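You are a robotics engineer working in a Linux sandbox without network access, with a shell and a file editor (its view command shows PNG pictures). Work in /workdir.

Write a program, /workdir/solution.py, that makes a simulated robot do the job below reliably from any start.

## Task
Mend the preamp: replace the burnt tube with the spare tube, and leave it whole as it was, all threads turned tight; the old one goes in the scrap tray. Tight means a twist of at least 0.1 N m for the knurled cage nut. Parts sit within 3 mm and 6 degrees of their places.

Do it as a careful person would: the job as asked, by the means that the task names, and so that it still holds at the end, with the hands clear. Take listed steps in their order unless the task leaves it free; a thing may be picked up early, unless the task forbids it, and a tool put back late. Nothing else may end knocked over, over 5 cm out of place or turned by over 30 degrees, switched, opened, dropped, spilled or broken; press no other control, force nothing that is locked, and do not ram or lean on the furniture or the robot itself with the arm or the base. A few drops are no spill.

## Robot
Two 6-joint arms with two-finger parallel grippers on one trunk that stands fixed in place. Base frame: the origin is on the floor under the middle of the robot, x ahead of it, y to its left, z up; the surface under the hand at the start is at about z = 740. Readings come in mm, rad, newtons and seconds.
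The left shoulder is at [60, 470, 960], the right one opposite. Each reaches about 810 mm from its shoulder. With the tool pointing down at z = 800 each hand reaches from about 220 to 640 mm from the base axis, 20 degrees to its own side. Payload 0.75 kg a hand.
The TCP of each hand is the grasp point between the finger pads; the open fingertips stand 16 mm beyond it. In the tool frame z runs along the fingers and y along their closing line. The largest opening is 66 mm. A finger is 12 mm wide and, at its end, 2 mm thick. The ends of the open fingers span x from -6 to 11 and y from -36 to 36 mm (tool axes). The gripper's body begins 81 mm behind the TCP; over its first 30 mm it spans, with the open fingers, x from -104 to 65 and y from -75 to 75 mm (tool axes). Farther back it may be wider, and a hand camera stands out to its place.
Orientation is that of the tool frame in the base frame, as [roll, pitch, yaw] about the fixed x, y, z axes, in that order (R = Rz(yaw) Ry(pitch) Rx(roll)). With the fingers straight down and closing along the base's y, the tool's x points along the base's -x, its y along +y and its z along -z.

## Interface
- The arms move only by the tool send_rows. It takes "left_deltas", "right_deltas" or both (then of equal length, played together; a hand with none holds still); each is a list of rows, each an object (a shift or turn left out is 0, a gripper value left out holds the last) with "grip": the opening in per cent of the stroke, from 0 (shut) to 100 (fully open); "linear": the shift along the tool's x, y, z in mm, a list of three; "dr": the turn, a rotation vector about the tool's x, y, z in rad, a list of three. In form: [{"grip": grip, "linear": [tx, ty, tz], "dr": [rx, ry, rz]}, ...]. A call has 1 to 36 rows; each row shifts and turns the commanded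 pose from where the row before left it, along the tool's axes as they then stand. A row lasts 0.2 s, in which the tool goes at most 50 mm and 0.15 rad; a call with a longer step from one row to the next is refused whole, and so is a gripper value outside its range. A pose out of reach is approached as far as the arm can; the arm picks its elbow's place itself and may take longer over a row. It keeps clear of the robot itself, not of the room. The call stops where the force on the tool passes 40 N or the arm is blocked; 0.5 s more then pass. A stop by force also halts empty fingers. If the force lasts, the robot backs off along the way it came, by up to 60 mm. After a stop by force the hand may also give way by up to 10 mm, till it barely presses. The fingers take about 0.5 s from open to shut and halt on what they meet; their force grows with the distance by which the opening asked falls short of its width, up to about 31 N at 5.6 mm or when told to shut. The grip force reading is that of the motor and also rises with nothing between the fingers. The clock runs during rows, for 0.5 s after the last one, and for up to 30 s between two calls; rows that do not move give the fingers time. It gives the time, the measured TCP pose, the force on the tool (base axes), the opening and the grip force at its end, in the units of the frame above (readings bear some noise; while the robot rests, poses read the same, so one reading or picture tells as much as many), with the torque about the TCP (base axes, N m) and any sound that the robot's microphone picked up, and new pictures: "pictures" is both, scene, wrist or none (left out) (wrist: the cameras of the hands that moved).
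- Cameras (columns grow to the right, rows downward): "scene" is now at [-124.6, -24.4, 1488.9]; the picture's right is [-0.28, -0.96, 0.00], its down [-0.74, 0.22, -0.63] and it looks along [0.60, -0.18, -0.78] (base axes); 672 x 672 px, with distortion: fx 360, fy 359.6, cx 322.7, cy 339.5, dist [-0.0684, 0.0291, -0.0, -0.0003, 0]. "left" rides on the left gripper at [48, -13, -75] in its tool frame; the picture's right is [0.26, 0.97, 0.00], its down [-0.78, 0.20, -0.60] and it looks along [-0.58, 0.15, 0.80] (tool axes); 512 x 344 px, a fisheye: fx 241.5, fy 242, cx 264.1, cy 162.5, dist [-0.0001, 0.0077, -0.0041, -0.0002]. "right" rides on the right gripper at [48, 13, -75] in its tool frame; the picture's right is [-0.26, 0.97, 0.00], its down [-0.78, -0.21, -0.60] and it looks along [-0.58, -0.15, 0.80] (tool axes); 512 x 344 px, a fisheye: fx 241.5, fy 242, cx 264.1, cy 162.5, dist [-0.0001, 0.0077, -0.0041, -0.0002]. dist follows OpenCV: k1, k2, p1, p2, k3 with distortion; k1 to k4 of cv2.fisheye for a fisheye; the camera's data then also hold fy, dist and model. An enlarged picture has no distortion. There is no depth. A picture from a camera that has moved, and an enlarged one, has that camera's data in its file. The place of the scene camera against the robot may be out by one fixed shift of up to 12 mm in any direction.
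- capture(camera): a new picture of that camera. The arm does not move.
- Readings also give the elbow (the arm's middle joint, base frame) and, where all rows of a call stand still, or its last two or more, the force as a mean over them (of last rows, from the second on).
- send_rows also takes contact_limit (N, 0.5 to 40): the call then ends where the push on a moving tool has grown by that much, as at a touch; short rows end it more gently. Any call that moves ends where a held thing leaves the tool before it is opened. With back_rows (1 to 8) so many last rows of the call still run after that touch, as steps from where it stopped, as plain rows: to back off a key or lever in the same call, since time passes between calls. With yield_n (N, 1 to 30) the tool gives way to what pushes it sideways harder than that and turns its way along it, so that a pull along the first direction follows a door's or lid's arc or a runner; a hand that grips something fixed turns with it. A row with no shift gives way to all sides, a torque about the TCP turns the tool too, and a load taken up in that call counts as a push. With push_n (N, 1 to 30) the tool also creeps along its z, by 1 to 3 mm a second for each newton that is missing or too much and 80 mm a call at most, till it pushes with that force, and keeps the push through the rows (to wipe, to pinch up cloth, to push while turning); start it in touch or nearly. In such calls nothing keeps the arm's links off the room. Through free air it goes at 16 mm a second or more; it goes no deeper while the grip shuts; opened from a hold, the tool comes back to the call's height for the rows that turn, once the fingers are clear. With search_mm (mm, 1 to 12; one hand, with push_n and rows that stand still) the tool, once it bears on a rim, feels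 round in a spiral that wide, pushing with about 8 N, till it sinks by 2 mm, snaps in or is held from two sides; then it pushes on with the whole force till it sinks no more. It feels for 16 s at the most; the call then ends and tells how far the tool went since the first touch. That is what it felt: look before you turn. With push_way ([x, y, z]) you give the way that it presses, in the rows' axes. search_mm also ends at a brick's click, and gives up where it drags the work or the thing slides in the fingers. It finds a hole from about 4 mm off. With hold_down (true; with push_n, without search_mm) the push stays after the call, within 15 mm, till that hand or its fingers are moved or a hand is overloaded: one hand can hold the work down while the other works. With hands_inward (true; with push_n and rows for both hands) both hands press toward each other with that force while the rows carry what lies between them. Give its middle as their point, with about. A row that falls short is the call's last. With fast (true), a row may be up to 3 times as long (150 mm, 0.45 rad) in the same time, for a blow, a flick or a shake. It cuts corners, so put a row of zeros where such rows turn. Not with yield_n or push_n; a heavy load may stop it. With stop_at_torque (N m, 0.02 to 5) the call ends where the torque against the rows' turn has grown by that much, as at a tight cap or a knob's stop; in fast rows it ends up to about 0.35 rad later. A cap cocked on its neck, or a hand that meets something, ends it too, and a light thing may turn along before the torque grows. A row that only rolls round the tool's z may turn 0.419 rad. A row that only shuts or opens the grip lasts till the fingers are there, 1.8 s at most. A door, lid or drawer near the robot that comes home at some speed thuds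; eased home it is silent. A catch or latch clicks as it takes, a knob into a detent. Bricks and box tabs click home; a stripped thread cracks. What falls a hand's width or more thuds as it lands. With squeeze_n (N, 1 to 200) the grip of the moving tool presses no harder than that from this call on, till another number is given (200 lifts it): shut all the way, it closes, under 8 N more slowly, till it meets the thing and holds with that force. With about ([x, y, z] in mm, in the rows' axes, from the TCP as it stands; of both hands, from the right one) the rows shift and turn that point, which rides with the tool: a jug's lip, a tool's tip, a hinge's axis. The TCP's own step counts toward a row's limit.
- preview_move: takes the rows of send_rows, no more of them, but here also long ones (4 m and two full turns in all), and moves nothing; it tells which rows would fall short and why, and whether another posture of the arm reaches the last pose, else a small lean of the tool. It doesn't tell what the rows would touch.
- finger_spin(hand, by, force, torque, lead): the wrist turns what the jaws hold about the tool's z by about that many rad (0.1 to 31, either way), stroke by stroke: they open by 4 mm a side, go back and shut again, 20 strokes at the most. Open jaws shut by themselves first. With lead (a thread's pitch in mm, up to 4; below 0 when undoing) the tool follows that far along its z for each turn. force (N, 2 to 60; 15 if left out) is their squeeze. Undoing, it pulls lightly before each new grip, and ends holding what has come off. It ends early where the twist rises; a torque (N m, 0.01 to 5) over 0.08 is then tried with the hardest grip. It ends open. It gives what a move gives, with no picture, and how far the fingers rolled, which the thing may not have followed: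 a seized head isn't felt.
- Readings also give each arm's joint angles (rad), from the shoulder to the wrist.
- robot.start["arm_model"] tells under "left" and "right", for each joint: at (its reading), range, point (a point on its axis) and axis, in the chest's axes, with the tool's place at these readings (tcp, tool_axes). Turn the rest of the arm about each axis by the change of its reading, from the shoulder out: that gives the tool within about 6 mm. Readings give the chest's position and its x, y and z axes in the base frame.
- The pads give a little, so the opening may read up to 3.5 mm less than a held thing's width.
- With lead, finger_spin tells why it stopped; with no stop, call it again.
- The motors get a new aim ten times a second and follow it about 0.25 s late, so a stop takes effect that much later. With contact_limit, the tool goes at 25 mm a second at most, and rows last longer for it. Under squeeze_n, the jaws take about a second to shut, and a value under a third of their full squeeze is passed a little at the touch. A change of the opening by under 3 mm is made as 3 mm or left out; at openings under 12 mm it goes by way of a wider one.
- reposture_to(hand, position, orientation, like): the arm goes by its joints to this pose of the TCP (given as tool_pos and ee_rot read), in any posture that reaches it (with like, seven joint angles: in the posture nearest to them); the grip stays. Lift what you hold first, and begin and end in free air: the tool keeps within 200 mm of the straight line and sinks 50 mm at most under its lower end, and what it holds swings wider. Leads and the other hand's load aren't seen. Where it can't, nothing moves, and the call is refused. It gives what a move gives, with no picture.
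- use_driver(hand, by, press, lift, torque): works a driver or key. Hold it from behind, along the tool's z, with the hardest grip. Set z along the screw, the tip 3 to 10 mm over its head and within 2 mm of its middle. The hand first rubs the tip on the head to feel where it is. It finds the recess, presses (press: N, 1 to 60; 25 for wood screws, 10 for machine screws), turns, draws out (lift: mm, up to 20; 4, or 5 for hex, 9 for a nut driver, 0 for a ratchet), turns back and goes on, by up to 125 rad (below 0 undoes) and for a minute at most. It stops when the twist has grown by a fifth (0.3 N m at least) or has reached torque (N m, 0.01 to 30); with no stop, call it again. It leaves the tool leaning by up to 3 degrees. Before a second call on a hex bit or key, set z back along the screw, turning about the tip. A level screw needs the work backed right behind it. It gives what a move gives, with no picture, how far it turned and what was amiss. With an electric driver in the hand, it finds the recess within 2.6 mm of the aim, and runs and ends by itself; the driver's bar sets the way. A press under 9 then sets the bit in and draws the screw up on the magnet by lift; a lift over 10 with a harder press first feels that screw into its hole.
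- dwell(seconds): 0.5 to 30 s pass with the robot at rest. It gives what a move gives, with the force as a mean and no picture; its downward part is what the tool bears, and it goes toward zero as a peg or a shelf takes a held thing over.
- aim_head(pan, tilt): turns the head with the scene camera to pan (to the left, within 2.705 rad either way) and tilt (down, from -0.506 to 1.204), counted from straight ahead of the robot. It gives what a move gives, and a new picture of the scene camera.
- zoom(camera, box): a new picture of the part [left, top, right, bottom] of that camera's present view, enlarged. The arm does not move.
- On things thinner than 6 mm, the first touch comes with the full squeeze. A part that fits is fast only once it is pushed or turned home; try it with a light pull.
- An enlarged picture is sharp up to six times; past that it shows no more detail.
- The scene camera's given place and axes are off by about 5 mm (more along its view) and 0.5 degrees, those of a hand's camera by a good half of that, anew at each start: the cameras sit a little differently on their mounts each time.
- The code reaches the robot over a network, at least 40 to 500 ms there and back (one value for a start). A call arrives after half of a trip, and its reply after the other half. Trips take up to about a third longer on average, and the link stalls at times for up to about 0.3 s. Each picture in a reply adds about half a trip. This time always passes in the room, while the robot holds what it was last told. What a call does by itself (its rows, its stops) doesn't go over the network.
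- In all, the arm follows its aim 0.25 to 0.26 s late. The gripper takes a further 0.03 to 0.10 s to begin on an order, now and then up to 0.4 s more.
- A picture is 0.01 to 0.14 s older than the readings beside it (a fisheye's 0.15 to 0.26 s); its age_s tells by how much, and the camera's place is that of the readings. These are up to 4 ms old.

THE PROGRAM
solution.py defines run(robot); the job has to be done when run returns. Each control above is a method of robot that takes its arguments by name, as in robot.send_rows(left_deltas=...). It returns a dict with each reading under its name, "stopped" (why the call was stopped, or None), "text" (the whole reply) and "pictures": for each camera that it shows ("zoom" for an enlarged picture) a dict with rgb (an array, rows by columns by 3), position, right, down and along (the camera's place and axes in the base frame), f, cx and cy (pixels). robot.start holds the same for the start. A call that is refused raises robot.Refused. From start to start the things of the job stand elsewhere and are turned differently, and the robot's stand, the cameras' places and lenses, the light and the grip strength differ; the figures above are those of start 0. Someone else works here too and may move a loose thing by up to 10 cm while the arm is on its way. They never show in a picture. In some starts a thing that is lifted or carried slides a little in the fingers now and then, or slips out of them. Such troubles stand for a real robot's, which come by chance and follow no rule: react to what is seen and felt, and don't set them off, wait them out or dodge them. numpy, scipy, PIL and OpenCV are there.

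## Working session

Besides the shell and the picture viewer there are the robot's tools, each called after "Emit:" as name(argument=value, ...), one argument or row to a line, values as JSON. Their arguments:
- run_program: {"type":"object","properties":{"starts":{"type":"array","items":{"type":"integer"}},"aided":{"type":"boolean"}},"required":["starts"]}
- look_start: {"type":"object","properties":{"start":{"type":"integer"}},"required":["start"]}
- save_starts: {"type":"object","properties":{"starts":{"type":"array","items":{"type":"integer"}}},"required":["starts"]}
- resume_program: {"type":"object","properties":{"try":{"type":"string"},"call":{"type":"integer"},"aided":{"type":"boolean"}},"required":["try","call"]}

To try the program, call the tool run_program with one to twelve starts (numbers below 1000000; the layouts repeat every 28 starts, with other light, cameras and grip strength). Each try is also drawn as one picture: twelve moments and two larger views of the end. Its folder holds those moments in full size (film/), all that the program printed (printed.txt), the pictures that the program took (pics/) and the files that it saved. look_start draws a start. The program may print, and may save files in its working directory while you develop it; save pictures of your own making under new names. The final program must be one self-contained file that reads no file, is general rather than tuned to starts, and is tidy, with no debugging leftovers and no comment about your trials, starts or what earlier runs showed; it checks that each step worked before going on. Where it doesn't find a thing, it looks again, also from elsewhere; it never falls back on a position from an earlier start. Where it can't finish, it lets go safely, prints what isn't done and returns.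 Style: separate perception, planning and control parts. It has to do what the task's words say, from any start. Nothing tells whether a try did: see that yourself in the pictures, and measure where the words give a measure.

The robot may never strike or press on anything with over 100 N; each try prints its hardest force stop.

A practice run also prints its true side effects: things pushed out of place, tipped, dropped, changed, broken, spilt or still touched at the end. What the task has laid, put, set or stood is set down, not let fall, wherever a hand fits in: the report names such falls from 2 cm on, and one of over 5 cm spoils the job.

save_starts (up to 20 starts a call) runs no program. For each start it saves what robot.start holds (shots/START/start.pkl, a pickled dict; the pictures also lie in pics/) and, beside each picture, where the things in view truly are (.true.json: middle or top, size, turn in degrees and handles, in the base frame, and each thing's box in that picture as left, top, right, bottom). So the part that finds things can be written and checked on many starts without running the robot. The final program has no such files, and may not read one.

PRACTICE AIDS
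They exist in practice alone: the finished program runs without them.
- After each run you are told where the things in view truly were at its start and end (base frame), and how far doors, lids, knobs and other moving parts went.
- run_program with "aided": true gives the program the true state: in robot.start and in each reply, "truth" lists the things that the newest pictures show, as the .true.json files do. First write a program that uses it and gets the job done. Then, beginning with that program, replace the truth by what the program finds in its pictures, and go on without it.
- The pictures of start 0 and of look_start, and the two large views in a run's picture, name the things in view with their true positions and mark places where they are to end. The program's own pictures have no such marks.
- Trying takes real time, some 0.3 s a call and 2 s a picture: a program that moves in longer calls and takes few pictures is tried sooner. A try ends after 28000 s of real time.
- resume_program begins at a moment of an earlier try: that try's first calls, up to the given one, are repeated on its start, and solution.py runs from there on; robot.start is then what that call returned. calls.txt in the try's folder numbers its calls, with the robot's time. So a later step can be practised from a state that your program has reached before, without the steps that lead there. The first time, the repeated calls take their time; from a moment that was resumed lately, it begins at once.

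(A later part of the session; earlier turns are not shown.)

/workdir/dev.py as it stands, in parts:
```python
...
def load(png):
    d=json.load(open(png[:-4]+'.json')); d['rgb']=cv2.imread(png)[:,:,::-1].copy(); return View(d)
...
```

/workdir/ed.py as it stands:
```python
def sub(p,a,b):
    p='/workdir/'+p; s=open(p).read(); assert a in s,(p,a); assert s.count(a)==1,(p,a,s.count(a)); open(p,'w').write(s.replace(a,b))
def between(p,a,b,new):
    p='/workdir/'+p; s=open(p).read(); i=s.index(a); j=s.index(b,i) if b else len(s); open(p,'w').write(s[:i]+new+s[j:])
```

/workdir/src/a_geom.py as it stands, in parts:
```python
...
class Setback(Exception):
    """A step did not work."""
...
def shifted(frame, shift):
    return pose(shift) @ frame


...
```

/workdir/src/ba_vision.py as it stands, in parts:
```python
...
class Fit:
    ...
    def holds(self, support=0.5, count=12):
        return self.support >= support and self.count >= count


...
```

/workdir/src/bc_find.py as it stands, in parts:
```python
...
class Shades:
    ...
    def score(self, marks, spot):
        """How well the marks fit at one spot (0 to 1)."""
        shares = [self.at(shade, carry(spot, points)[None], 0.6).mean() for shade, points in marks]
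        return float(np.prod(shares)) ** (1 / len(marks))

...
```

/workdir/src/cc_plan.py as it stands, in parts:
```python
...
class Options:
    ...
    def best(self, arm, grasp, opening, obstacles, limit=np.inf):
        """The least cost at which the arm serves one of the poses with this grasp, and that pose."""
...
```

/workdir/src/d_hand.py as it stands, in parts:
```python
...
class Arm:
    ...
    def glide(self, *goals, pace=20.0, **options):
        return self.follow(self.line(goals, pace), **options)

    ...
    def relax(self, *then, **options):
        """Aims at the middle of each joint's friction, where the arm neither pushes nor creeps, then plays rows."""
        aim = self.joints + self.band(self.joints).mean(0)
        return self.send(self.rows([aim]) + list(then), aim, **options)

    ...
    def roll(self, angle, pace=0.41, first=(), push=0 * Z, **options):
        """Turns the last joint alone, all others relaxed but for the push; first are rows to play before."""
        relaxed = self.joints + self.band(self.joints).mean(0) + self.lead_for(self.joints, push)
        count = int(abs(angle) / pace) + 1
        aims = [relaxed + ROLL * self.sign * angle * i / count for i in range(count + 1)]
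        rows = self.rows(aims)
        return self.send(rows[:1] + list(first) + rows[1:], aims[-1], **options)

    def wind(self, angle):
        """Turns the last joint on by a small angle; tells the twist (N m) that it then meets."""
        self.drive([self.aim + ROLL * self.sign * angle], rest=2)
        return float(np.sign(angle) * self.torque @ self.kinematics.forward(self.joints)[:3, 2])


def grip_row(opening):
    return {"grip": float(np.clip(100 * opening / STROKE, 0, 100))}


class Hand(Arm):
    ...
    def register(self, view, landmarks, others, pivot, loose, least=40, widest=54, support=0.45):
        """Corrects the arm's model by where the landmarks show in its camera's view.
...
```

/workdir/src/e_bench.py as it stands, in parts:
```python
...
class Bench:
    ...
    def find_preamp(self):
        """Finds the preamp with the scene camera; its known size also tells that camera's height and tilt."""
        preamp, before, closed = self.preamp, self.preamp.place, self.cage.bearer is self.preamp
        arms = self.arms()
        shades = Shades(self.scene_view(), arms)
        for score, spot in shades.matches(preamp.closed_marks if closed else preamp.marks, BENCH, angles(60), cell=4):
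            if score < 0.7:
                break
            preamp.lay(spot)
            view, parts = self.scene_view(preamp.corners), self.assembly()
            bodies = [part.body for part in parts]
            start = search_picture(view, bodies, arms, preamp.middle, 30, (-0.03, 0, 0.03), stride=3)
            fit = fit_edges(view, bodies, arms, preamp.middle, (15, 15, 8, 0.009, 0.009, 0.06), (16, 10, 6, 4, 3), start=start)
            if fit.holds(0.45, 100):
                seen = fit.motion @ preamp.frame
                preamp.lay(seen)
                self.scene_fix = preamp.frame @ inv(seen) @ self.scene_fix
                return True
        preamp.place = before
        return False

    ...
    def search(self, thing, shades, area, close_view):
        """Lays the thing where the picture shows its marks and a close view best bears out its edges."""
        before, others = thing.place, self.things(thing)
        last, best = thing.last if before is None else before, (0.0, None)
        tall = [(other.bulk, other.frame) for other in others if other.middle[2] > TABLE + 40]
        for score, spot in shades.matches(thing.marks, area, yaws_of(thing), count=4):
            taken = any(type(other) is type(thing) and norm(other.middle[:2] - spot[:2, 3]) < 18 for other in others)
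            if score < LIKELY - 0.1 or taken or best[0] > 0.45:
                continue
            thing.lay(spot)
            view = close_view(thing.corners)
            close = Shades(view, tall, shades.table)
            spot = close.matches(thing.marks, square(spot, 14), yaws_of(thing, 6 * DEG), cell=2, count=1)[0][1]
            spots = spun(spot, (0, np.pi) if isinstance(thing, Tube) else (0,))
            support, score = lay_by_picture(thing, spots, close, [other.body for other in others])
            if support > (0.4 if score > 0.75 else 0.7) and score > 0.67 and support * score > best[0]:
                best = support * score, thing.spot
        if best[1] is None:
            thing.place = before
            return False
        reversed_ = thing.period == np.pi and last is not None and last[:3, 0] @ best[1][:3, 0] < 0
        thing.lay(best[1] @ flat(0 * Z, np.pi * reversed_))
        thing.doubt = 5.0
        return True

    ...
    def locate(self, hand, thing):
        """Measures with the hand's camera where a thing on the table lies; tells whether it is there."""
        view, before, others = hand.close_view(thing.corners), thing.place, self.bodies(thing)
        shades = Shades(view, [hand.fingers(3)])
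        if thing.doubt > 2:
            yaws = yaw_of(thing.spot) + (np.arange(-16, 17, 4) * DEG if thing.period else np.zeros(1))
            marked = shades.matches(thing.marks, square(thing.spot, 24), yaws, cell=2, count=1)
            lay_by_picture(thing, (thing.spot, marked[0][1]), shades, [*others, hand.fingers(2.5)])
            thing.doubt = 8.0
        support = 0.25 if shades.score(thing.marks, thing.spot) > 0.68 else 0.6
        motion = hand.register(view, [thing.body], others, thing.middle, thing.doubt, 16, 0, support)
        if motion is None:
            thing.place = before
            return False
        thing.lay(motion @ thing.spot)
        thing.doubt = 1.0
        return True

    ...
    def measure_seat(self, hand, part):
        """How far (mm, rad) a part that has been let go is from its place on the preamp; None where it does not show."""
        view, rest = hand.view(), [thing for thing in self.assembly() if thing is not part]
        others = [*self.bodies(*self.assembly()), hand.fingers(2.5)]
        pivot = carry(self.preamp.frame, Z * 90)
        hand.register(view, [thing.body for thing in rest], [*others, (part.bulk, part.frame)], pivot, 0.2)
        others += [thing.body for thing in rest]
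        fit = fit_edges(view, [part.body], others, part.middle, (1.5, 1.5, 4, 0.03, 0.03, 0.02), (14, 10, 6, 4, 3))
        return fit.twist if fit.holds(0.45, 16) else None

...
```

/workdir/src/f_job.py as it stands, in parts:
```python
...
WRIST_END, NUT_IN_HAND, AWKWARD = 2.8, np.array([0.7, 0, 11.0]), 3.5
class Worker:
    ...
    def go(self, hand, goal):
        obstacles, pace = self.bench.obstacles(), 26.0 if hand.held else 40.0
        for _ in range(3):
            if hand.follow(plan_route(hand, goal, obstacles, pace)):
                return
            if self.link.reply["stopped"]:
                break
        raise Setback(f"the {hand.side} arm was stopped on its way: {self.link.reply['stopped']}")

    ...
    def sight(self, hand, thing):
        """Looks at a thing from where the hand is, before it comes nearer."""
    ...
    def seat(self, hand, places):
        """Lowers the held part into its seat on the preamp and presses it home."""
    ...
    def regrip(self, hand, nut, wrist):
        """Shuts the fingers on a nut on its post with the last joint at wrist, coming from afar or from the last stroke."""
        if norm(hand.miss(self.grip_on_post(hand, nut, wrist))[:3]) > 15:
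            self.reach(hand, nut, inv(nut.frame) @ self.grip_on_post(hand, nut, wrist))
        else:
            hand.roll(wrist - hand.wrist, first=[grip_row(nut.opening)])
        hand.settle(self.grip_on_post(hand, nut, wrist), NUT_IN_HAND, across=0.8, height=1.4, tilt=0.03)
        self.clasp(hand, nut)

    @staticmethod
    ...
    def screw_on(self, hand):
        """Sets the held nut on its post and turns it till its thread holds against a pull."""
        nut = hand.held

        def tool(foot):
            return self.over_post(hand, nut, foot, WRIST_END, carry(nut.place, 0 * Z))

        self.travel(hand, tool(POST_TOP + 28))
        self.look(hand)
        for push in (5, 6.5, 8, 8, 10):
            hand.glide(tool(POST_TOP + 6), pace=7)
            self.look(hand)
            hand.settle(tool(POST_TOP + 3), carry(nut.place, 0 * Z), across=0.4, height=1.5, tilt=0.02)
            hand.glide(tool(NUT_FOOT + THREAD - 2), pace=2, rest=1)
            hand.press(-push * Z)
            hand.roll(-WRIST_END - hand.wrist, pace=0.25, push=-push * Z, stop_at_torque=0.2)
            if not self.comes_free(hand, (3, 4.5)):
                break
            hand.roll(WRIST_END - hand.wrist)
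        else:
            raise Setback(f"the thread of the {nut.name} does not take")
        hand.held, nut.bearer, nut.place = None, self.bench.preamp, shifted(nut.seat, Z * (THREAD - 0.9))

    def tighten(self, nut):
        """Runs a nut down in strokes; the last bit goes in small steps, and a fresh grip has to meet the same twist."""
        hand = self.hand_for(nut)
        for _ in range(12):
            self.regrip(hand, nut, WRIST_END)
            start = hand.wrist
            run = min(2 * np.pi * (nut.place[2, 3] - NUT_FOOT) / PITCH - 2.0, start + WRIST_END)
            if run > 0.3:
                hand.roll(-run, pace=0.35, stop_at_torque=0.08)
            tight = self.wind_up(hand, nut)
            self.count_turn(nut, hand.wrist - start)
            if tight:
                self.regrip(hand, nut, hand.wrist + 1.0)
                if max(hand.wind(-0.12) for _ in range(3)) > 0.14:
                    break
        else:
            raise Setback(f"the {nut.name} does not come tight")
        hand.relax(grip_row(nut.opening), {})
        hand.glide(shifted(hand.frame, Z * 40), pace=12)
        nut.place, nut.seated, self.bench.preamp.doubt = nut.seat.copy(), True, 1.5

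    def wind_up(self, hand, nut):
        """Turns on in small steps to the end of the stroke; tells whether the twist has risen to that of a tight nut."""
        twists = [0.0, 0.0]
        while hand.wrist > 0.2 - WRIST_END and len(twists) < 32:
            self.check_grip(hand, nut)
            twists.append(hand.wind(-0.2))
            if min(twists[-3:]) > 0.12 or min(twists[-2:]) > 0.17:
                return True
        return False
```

View /workdir/pics/m.png

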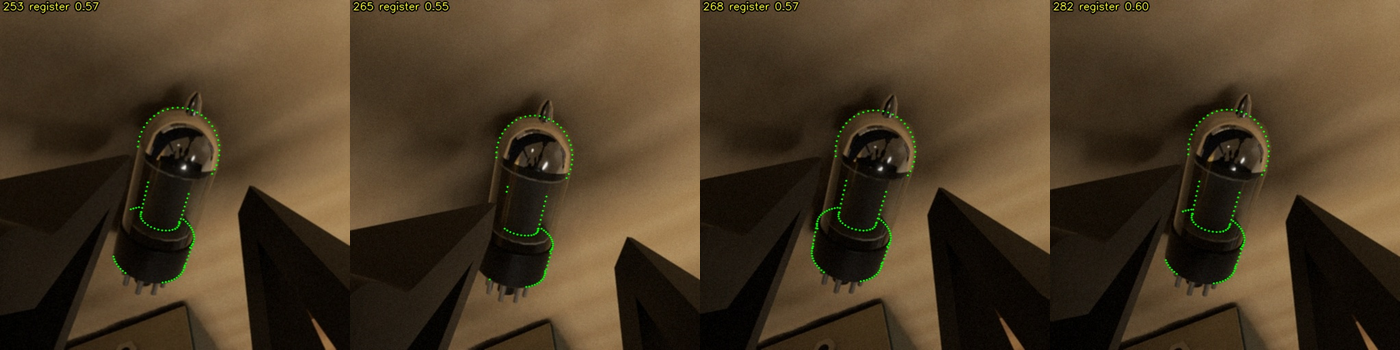

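```bash
cd /workdir; cat > /tmp/e.py <<'EOF'
import sys; sys.path.insert(0,'/workdir')
from ed import *
sub('src/e_bench.py','''            if support > (0.4 if score > 0.75 else 0.7) and score > 0.67 and support * score > best[0]:''','''            if support > np.interp(score, (0.55, 0.62, 0.78), (1, 0.65, 0.4)) and support * score > best[0]:''')
sub('src/e_bench.py','''        support = 0.25 if shades.score(thing.marks, thing.spot) > 0.68 else 0.6
''','''        support = np.interp(shades.score(thing.marks, thing.spot), (0.5, 0.75), (0.6, 0.25))
''')
sub('src/e_bench.py','if fit.holds(0.45, 100):','if fit.holds(0.33, 100):')
sub('src/f_job.py','''            hand.roll(wrist - hand.wrist, first=[grip_row(nut.opening)])
''','''            hand.roll(wrist - hand.wrist, first=[grip_row(nut.opening)])
            self.bench.preamp.doubt = 1.5
            self.sight(hand, nut)
''')
sub('src/f_job.py','''            hand.roll(-WRIST_END - hand.wrist, pace=0.25, push=-push * Z, stop_at_torque=0.2)
''','''            for _ in range(3):
                if hand.wrist > 1 - WRIST_END:
                    hand.roll(-WRIST_END - hand.wrist, pace=0.25, push=-push * Z, stop_at_torque=0.2)
''')
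between('src/f_job.py','''            if tight:
                self.regrip(hand, nut, hand.wrist + 1.0)''','    def wind_up(self, hand, nut):','''            if tight and self.stays_tight(hand, nut):
                break
        else:
            raise Setback(f"the {nut.name} does not come tight")
        hand.relax(grip_row(nut.opening), {})
        hand.glide(shifted(hand.frame, Z * 40), pace=12)
        nut.place, self.bench.preamp.doubt = nut.seat.copy(), 1.5
        amiss = self.bench.measure_seat(hand, nut)
        nut.seated = amiss is None or amiss[2] < 2.2
        if not nut.seated:
            nut.place = shifted(nut.seat, Z * THREAD)
            raise Setback(f"the {nut.name} has jammed on its thread")

    def stays_tight(self, hand, nut):
        """Tells whether a fresh grip meets the twist of a tight nut again."""
        self.regrip(hand, nut, min(hand.wrist + 1.2, WRIST_END))
        twists = []
        while len(twists) < 5 and max(twists, default=0) < 0.24:
            twists.append(hand.wind(-0.15))
        return twists[-1] >= 0.24 or np.median(twists[-3:]) > 0.16

''')
sub('src/f_job.py','''        """Runs a nut down in strokes; the last bit goes in small steps, and a fresh grip has to meet the same twist."""''','''        """Runs a nut down in strokes; the last bit goes in small steps."""''')
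sub('src/e_bench.py','''        hand.register(view, [thing.body for thing in rest], [*others, (part.bulk, part.frame)], pivot, 0.2)
''','''        motion = hand.register(view, [thing.body for thing in rest], [*others, (part.bulk, part.frame)], pivot, self.preamp.doubt)
        if motion is not None:
            self.preamp.lay(motion @ self.preamp.frame)
''')
EOF
python /tmp/e.py; grep -E "=====|CHECK" runs/034_start8/printed.txt | tr '\n' ' ' | cut -c1-900; python - <<'EOF'
import json,glob
f=sorted(glob.glob('/workdir/shots/*/pics/*scene.true.json'))[0]
d=json.load(open(f)); print(type(d), (d if isinstance(d,list) else d.get('things',d))[3])
EOF
```

```text
===== orient CHECKPOINT 002 call 2 t 0.0 ===== remove right nut CHECKPOINT 040 call 40 t 72.1 ===== remove left nut CHECKPOINT 115 call 115 t 232.9 ===== remove cage CHECKPOINT 175 call 175 t 364.6 ===== remove clamp bar CHECKPOINT 197 call 197 t 410.6 ===== scrap CHECKPOINT 218 call 218 t 448.6 ===== fit spare tube CHECKPOINT 245 call 245 t 501.9 ===== fit clamp bar CHECKPOINT 283 call 283 t 571.1 ===== fit cage CHECKPOINT 348 call 348 t 684.9 ===== fasten left nut CHECKPOINT 390 call 390 t 752.9 ===== fasten right nut CHECKPOINT 470 call 470 t 926.4 ===== recover CHECKPOINT 699 call 699 t 1319.7 ===== fasten right nut CHECKPOINT 705 call 705 t 1330.4 ===== leave CHECKPOINT 739 call 739 t 1387.8 
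<class 'dict'> {'name': 'spare tube', 'centre': [206.0, 57.0, 754.0], 'size': [29.0, 29.0, 77.0], 'yaw': 8.0, 'tilt': 91, 'foot_top_z': [736.0, 771.0], 'box': [226, 444, 256, 457]}
```

```bash
cd /workdir && wc -l src/*.py && cat solution.py devrun.py l.sh
```

```text
   107 src/a_geom.py
   381 src/ba_vision.py
   211 src/bb_parts.py
   169 src/bc_find.py
   161 src/c_kin.py
   267 src/cc_plan.py
   351 src/d_hand.py
   205 src/e_bench.py
   382 src/f_job.py
   131 src/g_job.py
  2365 total
import sys; sys.path.insert(0,'/workdir')
from devrun import go
def run(robot):
    go(robot)
import dev
from dev import *
import time, traceback
class Logged:
    def __init__(s,r):
        s._r=r; s.start=r.start; s.Refused=r.Refused; s.n=0; s.truth={}; s.t=r.start.get('time',0); s.note(r.start)
    def note(s,r):
        seen={}
        for t in r.get('truth',[]):
            if 'centre' in t: seen.setdefault(t['name'],[]).append(t)
        s.truth.update(seen); s.fresh=set(seen) if 'truth' in r else getattr(s,'fresh',set())
    def __getattr__(s,name):
        def f(**kw):
            t0=time.time(); r=getattr(s._r,name)(**kw); s.n+=1
            open('timing.txt','a').write(f"{s.n} {name} {time.time()-t0:.2f} {r.get('time',0)} {t0:.2f}\n")
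            s.note(r)
            if 'time' in r: s.t=r['time']
            extra=[l for l in r['text'].split('\n') if not l.startswith(('left_','right_','chest','head','time','left joints','right joints')) and 'times;' not in l and 'stops so far' not in l and l!='taken' and l!=r['stopped']]
            if extra or r['stopped']: print(f'   #{s.n} {name}:',r['stopped'],extra)
            return r
        return f
ROBOT=[None]; WIDE=[]
def fmt(tw): return f"{tw[:3].round(1)} {np.degrees(tw[3:]).round(1)}"
NAMES={'cage':'tube cage','preamp':'tube preamp','right nut':'knurled cage nut','left nut':'knurled cage nut','tube':'burnt tube','leaflet':'preamp leaflet'}
OFF=[np.zeros(3)]
def versus(thing):
    """estimate minus truth (less the world offset)"""
    r=ROBOT[0]; name=NAMES.get(thing.name,thing.name); ts=r.truth.get(name)
    if not ts or thing.place is None or name not in r.fresh: return ''
    m=thing.middle-OFF[0]; t=min(ts,key=lambda t:norm(m-t['centre']))
    tilt=np.degrees(np.arccos(np.clip(thing.frame[2,2],-1,1)))
    yaw=np.degrees(yaw_of(thing.spot if isinstance(thing,Tube) and tilt>60 else thing.frame))
    return f"[{thing.name}: est-true {(m-t['centre']).round(1)} tilt {tilt:.1f}/{t['tilt']} yaw {yaw:.1f}/{t['yaw']} true {t['centre']}]"
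def instrument():
    fe=dev.fit_edges
    def fit(view,bodies,others,pivot,spread,*a,**k):
        f=fe(view,bodies,others,pivot,spread,*a,**k); n=ROBOT[0].n; who=sys._getframe(1).f_code.co_name
        if who=='fitted' and sys._getframe(1).f_locals['slide']==7:
            WIDE.append(f)
            if len(WIDE)==18: b=max(WIDE,key=lambda f:f.merit); print(f'      wide n={b.count} s={b.support:.2f} {fmt(b.twist)}'); WIDE.clear()
            return f
        print(f'   fit#{n} {who} n={f.count} s={f.support:.2f} {fmt(f.twist)}')
        try:
            im=overlay(view,[(s,f.motion@fr) for s,fr in bodies],others,scale=1.5 if view.fisheye else 1)
            cv2.imwrite(f'fit{n:03}.jpg',label(im,f'{n} {who} {f.support:.2f}')[:,:,::-1])
            v=copy.copy(view); v.tones=None; pickle.dump((v,bodies,others,pivot,spread),open(f'fit{n:03}.pkl','wb'))
        except Exception as e: print('overlay',e)
        return f
    dev.fit_edges=fit
    def wrapm(cls,name,show):
        if not hasattr(cls,name): return
        g=getattr(cls,name)
        def h(*a,**k):
            r=g(*a,**k); t=show(r,*a,**k)
            if t is not None: print(f'  #{ROBOT[0].n} t{ROBOT[0].t:.0f} {name} {t}')
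            return r
        setattr(cls,name,h)
    def pre(r,b):
        t=ROBOT[0].truth.get('burnt tube')
        if r and t and not OFF[0].any(): OFF[0]=np.r_[b.preamp.frame[:2,3]-t[0]['centre'][:2],0]
        return f"{r} {b.preamp.frame[:3,3] if r else ''} yaw {np.degrees(yaw_of(b.preamp.frame)) if r else 0:.2f} offset {OFF[0]} fix {fmt(twist_between(b.wide.frame,b.scene_fix@b.wide.frame))}"
    wrapm(Bench,'find_preamp',pre)
    wrapm(Bench,'find_leaflet',lambda r,b: versus(b.leaflet))
    wrapm(Bench,'search',lambda r,b,t,*a,**k: f'{t.name} {r} {versus(t)}')
    wrapm(Bench,'find_on_seat',lambda r,b,t: f'{t.name} {t.known} {versus(t)}')
    wrapm(Bench,'locate',lambda r,b,h,t,*a,**k: f'{r} {versus(t)}')
    wrapm(Bench,'measure_hold',lambda r,b,h,*a,**k: f'{r} open {h.opening} {versus(h.held)}')
    wrapm(Bench,'measure_seat',lambda r,b,h,p: f'{None if r is None else fmt(r)} {versus(p)}')
    wrapm(Arm,'settle',lambda r,*a,**k: fmt(r))
    wrapm(Arm,'press',lambda r,h,f,*a,**k: f'{f} -> {r:.1f} open {h.opening} F {h.force}')
    wrapm(Arm,'feel_in',lambda r,h: f'open {h.opening} pos {h.position}')
    wrapm(Arm,'roll',lambda r,h,a,*b,**k: f'{a:.2f} -> {h.wrist:.2f} open {h.opening} T {h.torque@h.frame[:3,2]:.2f} pos {h.position}')
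    wrapm(Arm,'glide',lambda r,h,*g,**k: f'{r} miss {fmt(h.miss(h.within_reach(g[-1])))} F {h.force}')
    wrapm(Worker,'go',lambda r,w,h,g,*a,**k: f'{h.side} {g[:3,3].round()} miss {fmt(h.miss(h.within_reach(g)))} q {h.joints}')
    def sp(c,th):
        if c is None: return 'NONE'
        def d(f):
            t=f@c.grasp; q=c.hand.model.postures(t[None])[0]
            return f"{t[:3,3].round()} lean {np.degrees(np.arccos(-t[2,2])):.0f} az {np.degrees(np.arctan2(-t[1,2],-t[0,2])):.0f} cam{'up' if t[2,0]>0 else 'dn'} e{q[2]:.1f} r{q[3]:.1f}"
        return f"{th.name} {c.hand.side[0]} {c.cost:.1f}: {d(th.frame@c.turn)} -> {d(c.goal)}"
    wrapm(dev,'plan_carry',lambda r,h,th,*a,**k: sp(r,th))
    wrapm(Arm,'wind',lambda r,h,a: f'{h.wrist:.2f} T {r:.3f} open {h.opening} sq {h.squeeze} pos {h.position}')
    wrapm(Worker,'press_home',lambda r,w,h,p: f'{r} {fmt(twist_between(w.bench.preamp.frame@p,h.held.frame))}')
    wrapm(Worker,'clasp',lambda r,w,h,t: f'open {h.opening} sq {h.squeeze} {versus(t)}')
    wrapm(dev,'mottle',lambda r,*a: f'{r:.2f}')
    def stepwrap(name):
        g=getattr(Job,name)
        def h(w,*a):
            print('=====',name,*[x.name for x in a]); checkpoint(w,f'{ROBOT[0].n:03}')
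            return g(w,*a)
        setattr(Job,name,h)
    for name in ('orient','remove','scrap','fit','fasten','recover','leave'): stepwrap(name)
def checkpoint(w,tag):
    link=w.link; r=link.robot; rep=link.reply; link.robot=None; link.reply=None
    pickle.dump((r.n,w,OFF[0]),open(f'ck_{tag}.pkl','wb')); link.robot=r; link.reply=rep
    print('CHECKPOINT',tag,'call',r.n,'t',r.t)
def begin(robot,path=None):
    robot=ROBOT[0]=Logged(robot); instrument()
    if path is None: return robot,getattr(dev,'Job',Worker)(robot)
    robot.n,w,OFF[0]=pickle.load(open('/workdir/runs/'+path,'rb')); w.link.robot=robot; w.link.reply=robot.start; w.link.moving=True
    w.__class__=getattr(dev,'Job',Worker)
    return robot,w
def go(robot,ck=None,body=None):
    out=sys.stdout; sys.stdout=open('log.txt','w',buffering=1)
    try:
        robot,w=begin(robot,ck)
        if body: body(robot,w)
        else: w.work(); w.leave()
    except BaseException:
        traceback.print_exc(file=sys.stdout); print('CRASH',traceback.format_exc()[-600:],file=out)
    sys.stdout.close(); sys.stdout=out
    print(*[l[24:90] for l in open('log.txt').read().split('\n') if l.startswith('Setback')][:6],sep='\n')
    print('LEFT',len(w.steps_left()))
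def tshow(*names):
    for n in names:
        for t in ROBOT[0].truth.get(n,[]): print('   truth',n,t['centre'],t['yaw'],t['tilt'],t['foot_top_z'],'' if n in ROBOT[0].fresh else 'OLD')
#!/bin/bash
# l.sh RUN from to [pattern to drop]
f=$(ls runs/$1*/log.txt 2>/dev/null || ls runs/$1*/printed.txt)
awk -v a=$2 -v b=$3 '{ if (match($0,/#[0-9]+/)) n=substr($0,RSTART+1,RLENGTH-1)+0; if (n>=a && n<=b) print }' $f | grep -vE "CHECKPOINT|${4:-zzzz}" | sed 's/; the commanded pose is now the measured one//; s/ (the readings are from after the stop)//; s/  */ /g' | cut -c1-${W:-200}
```

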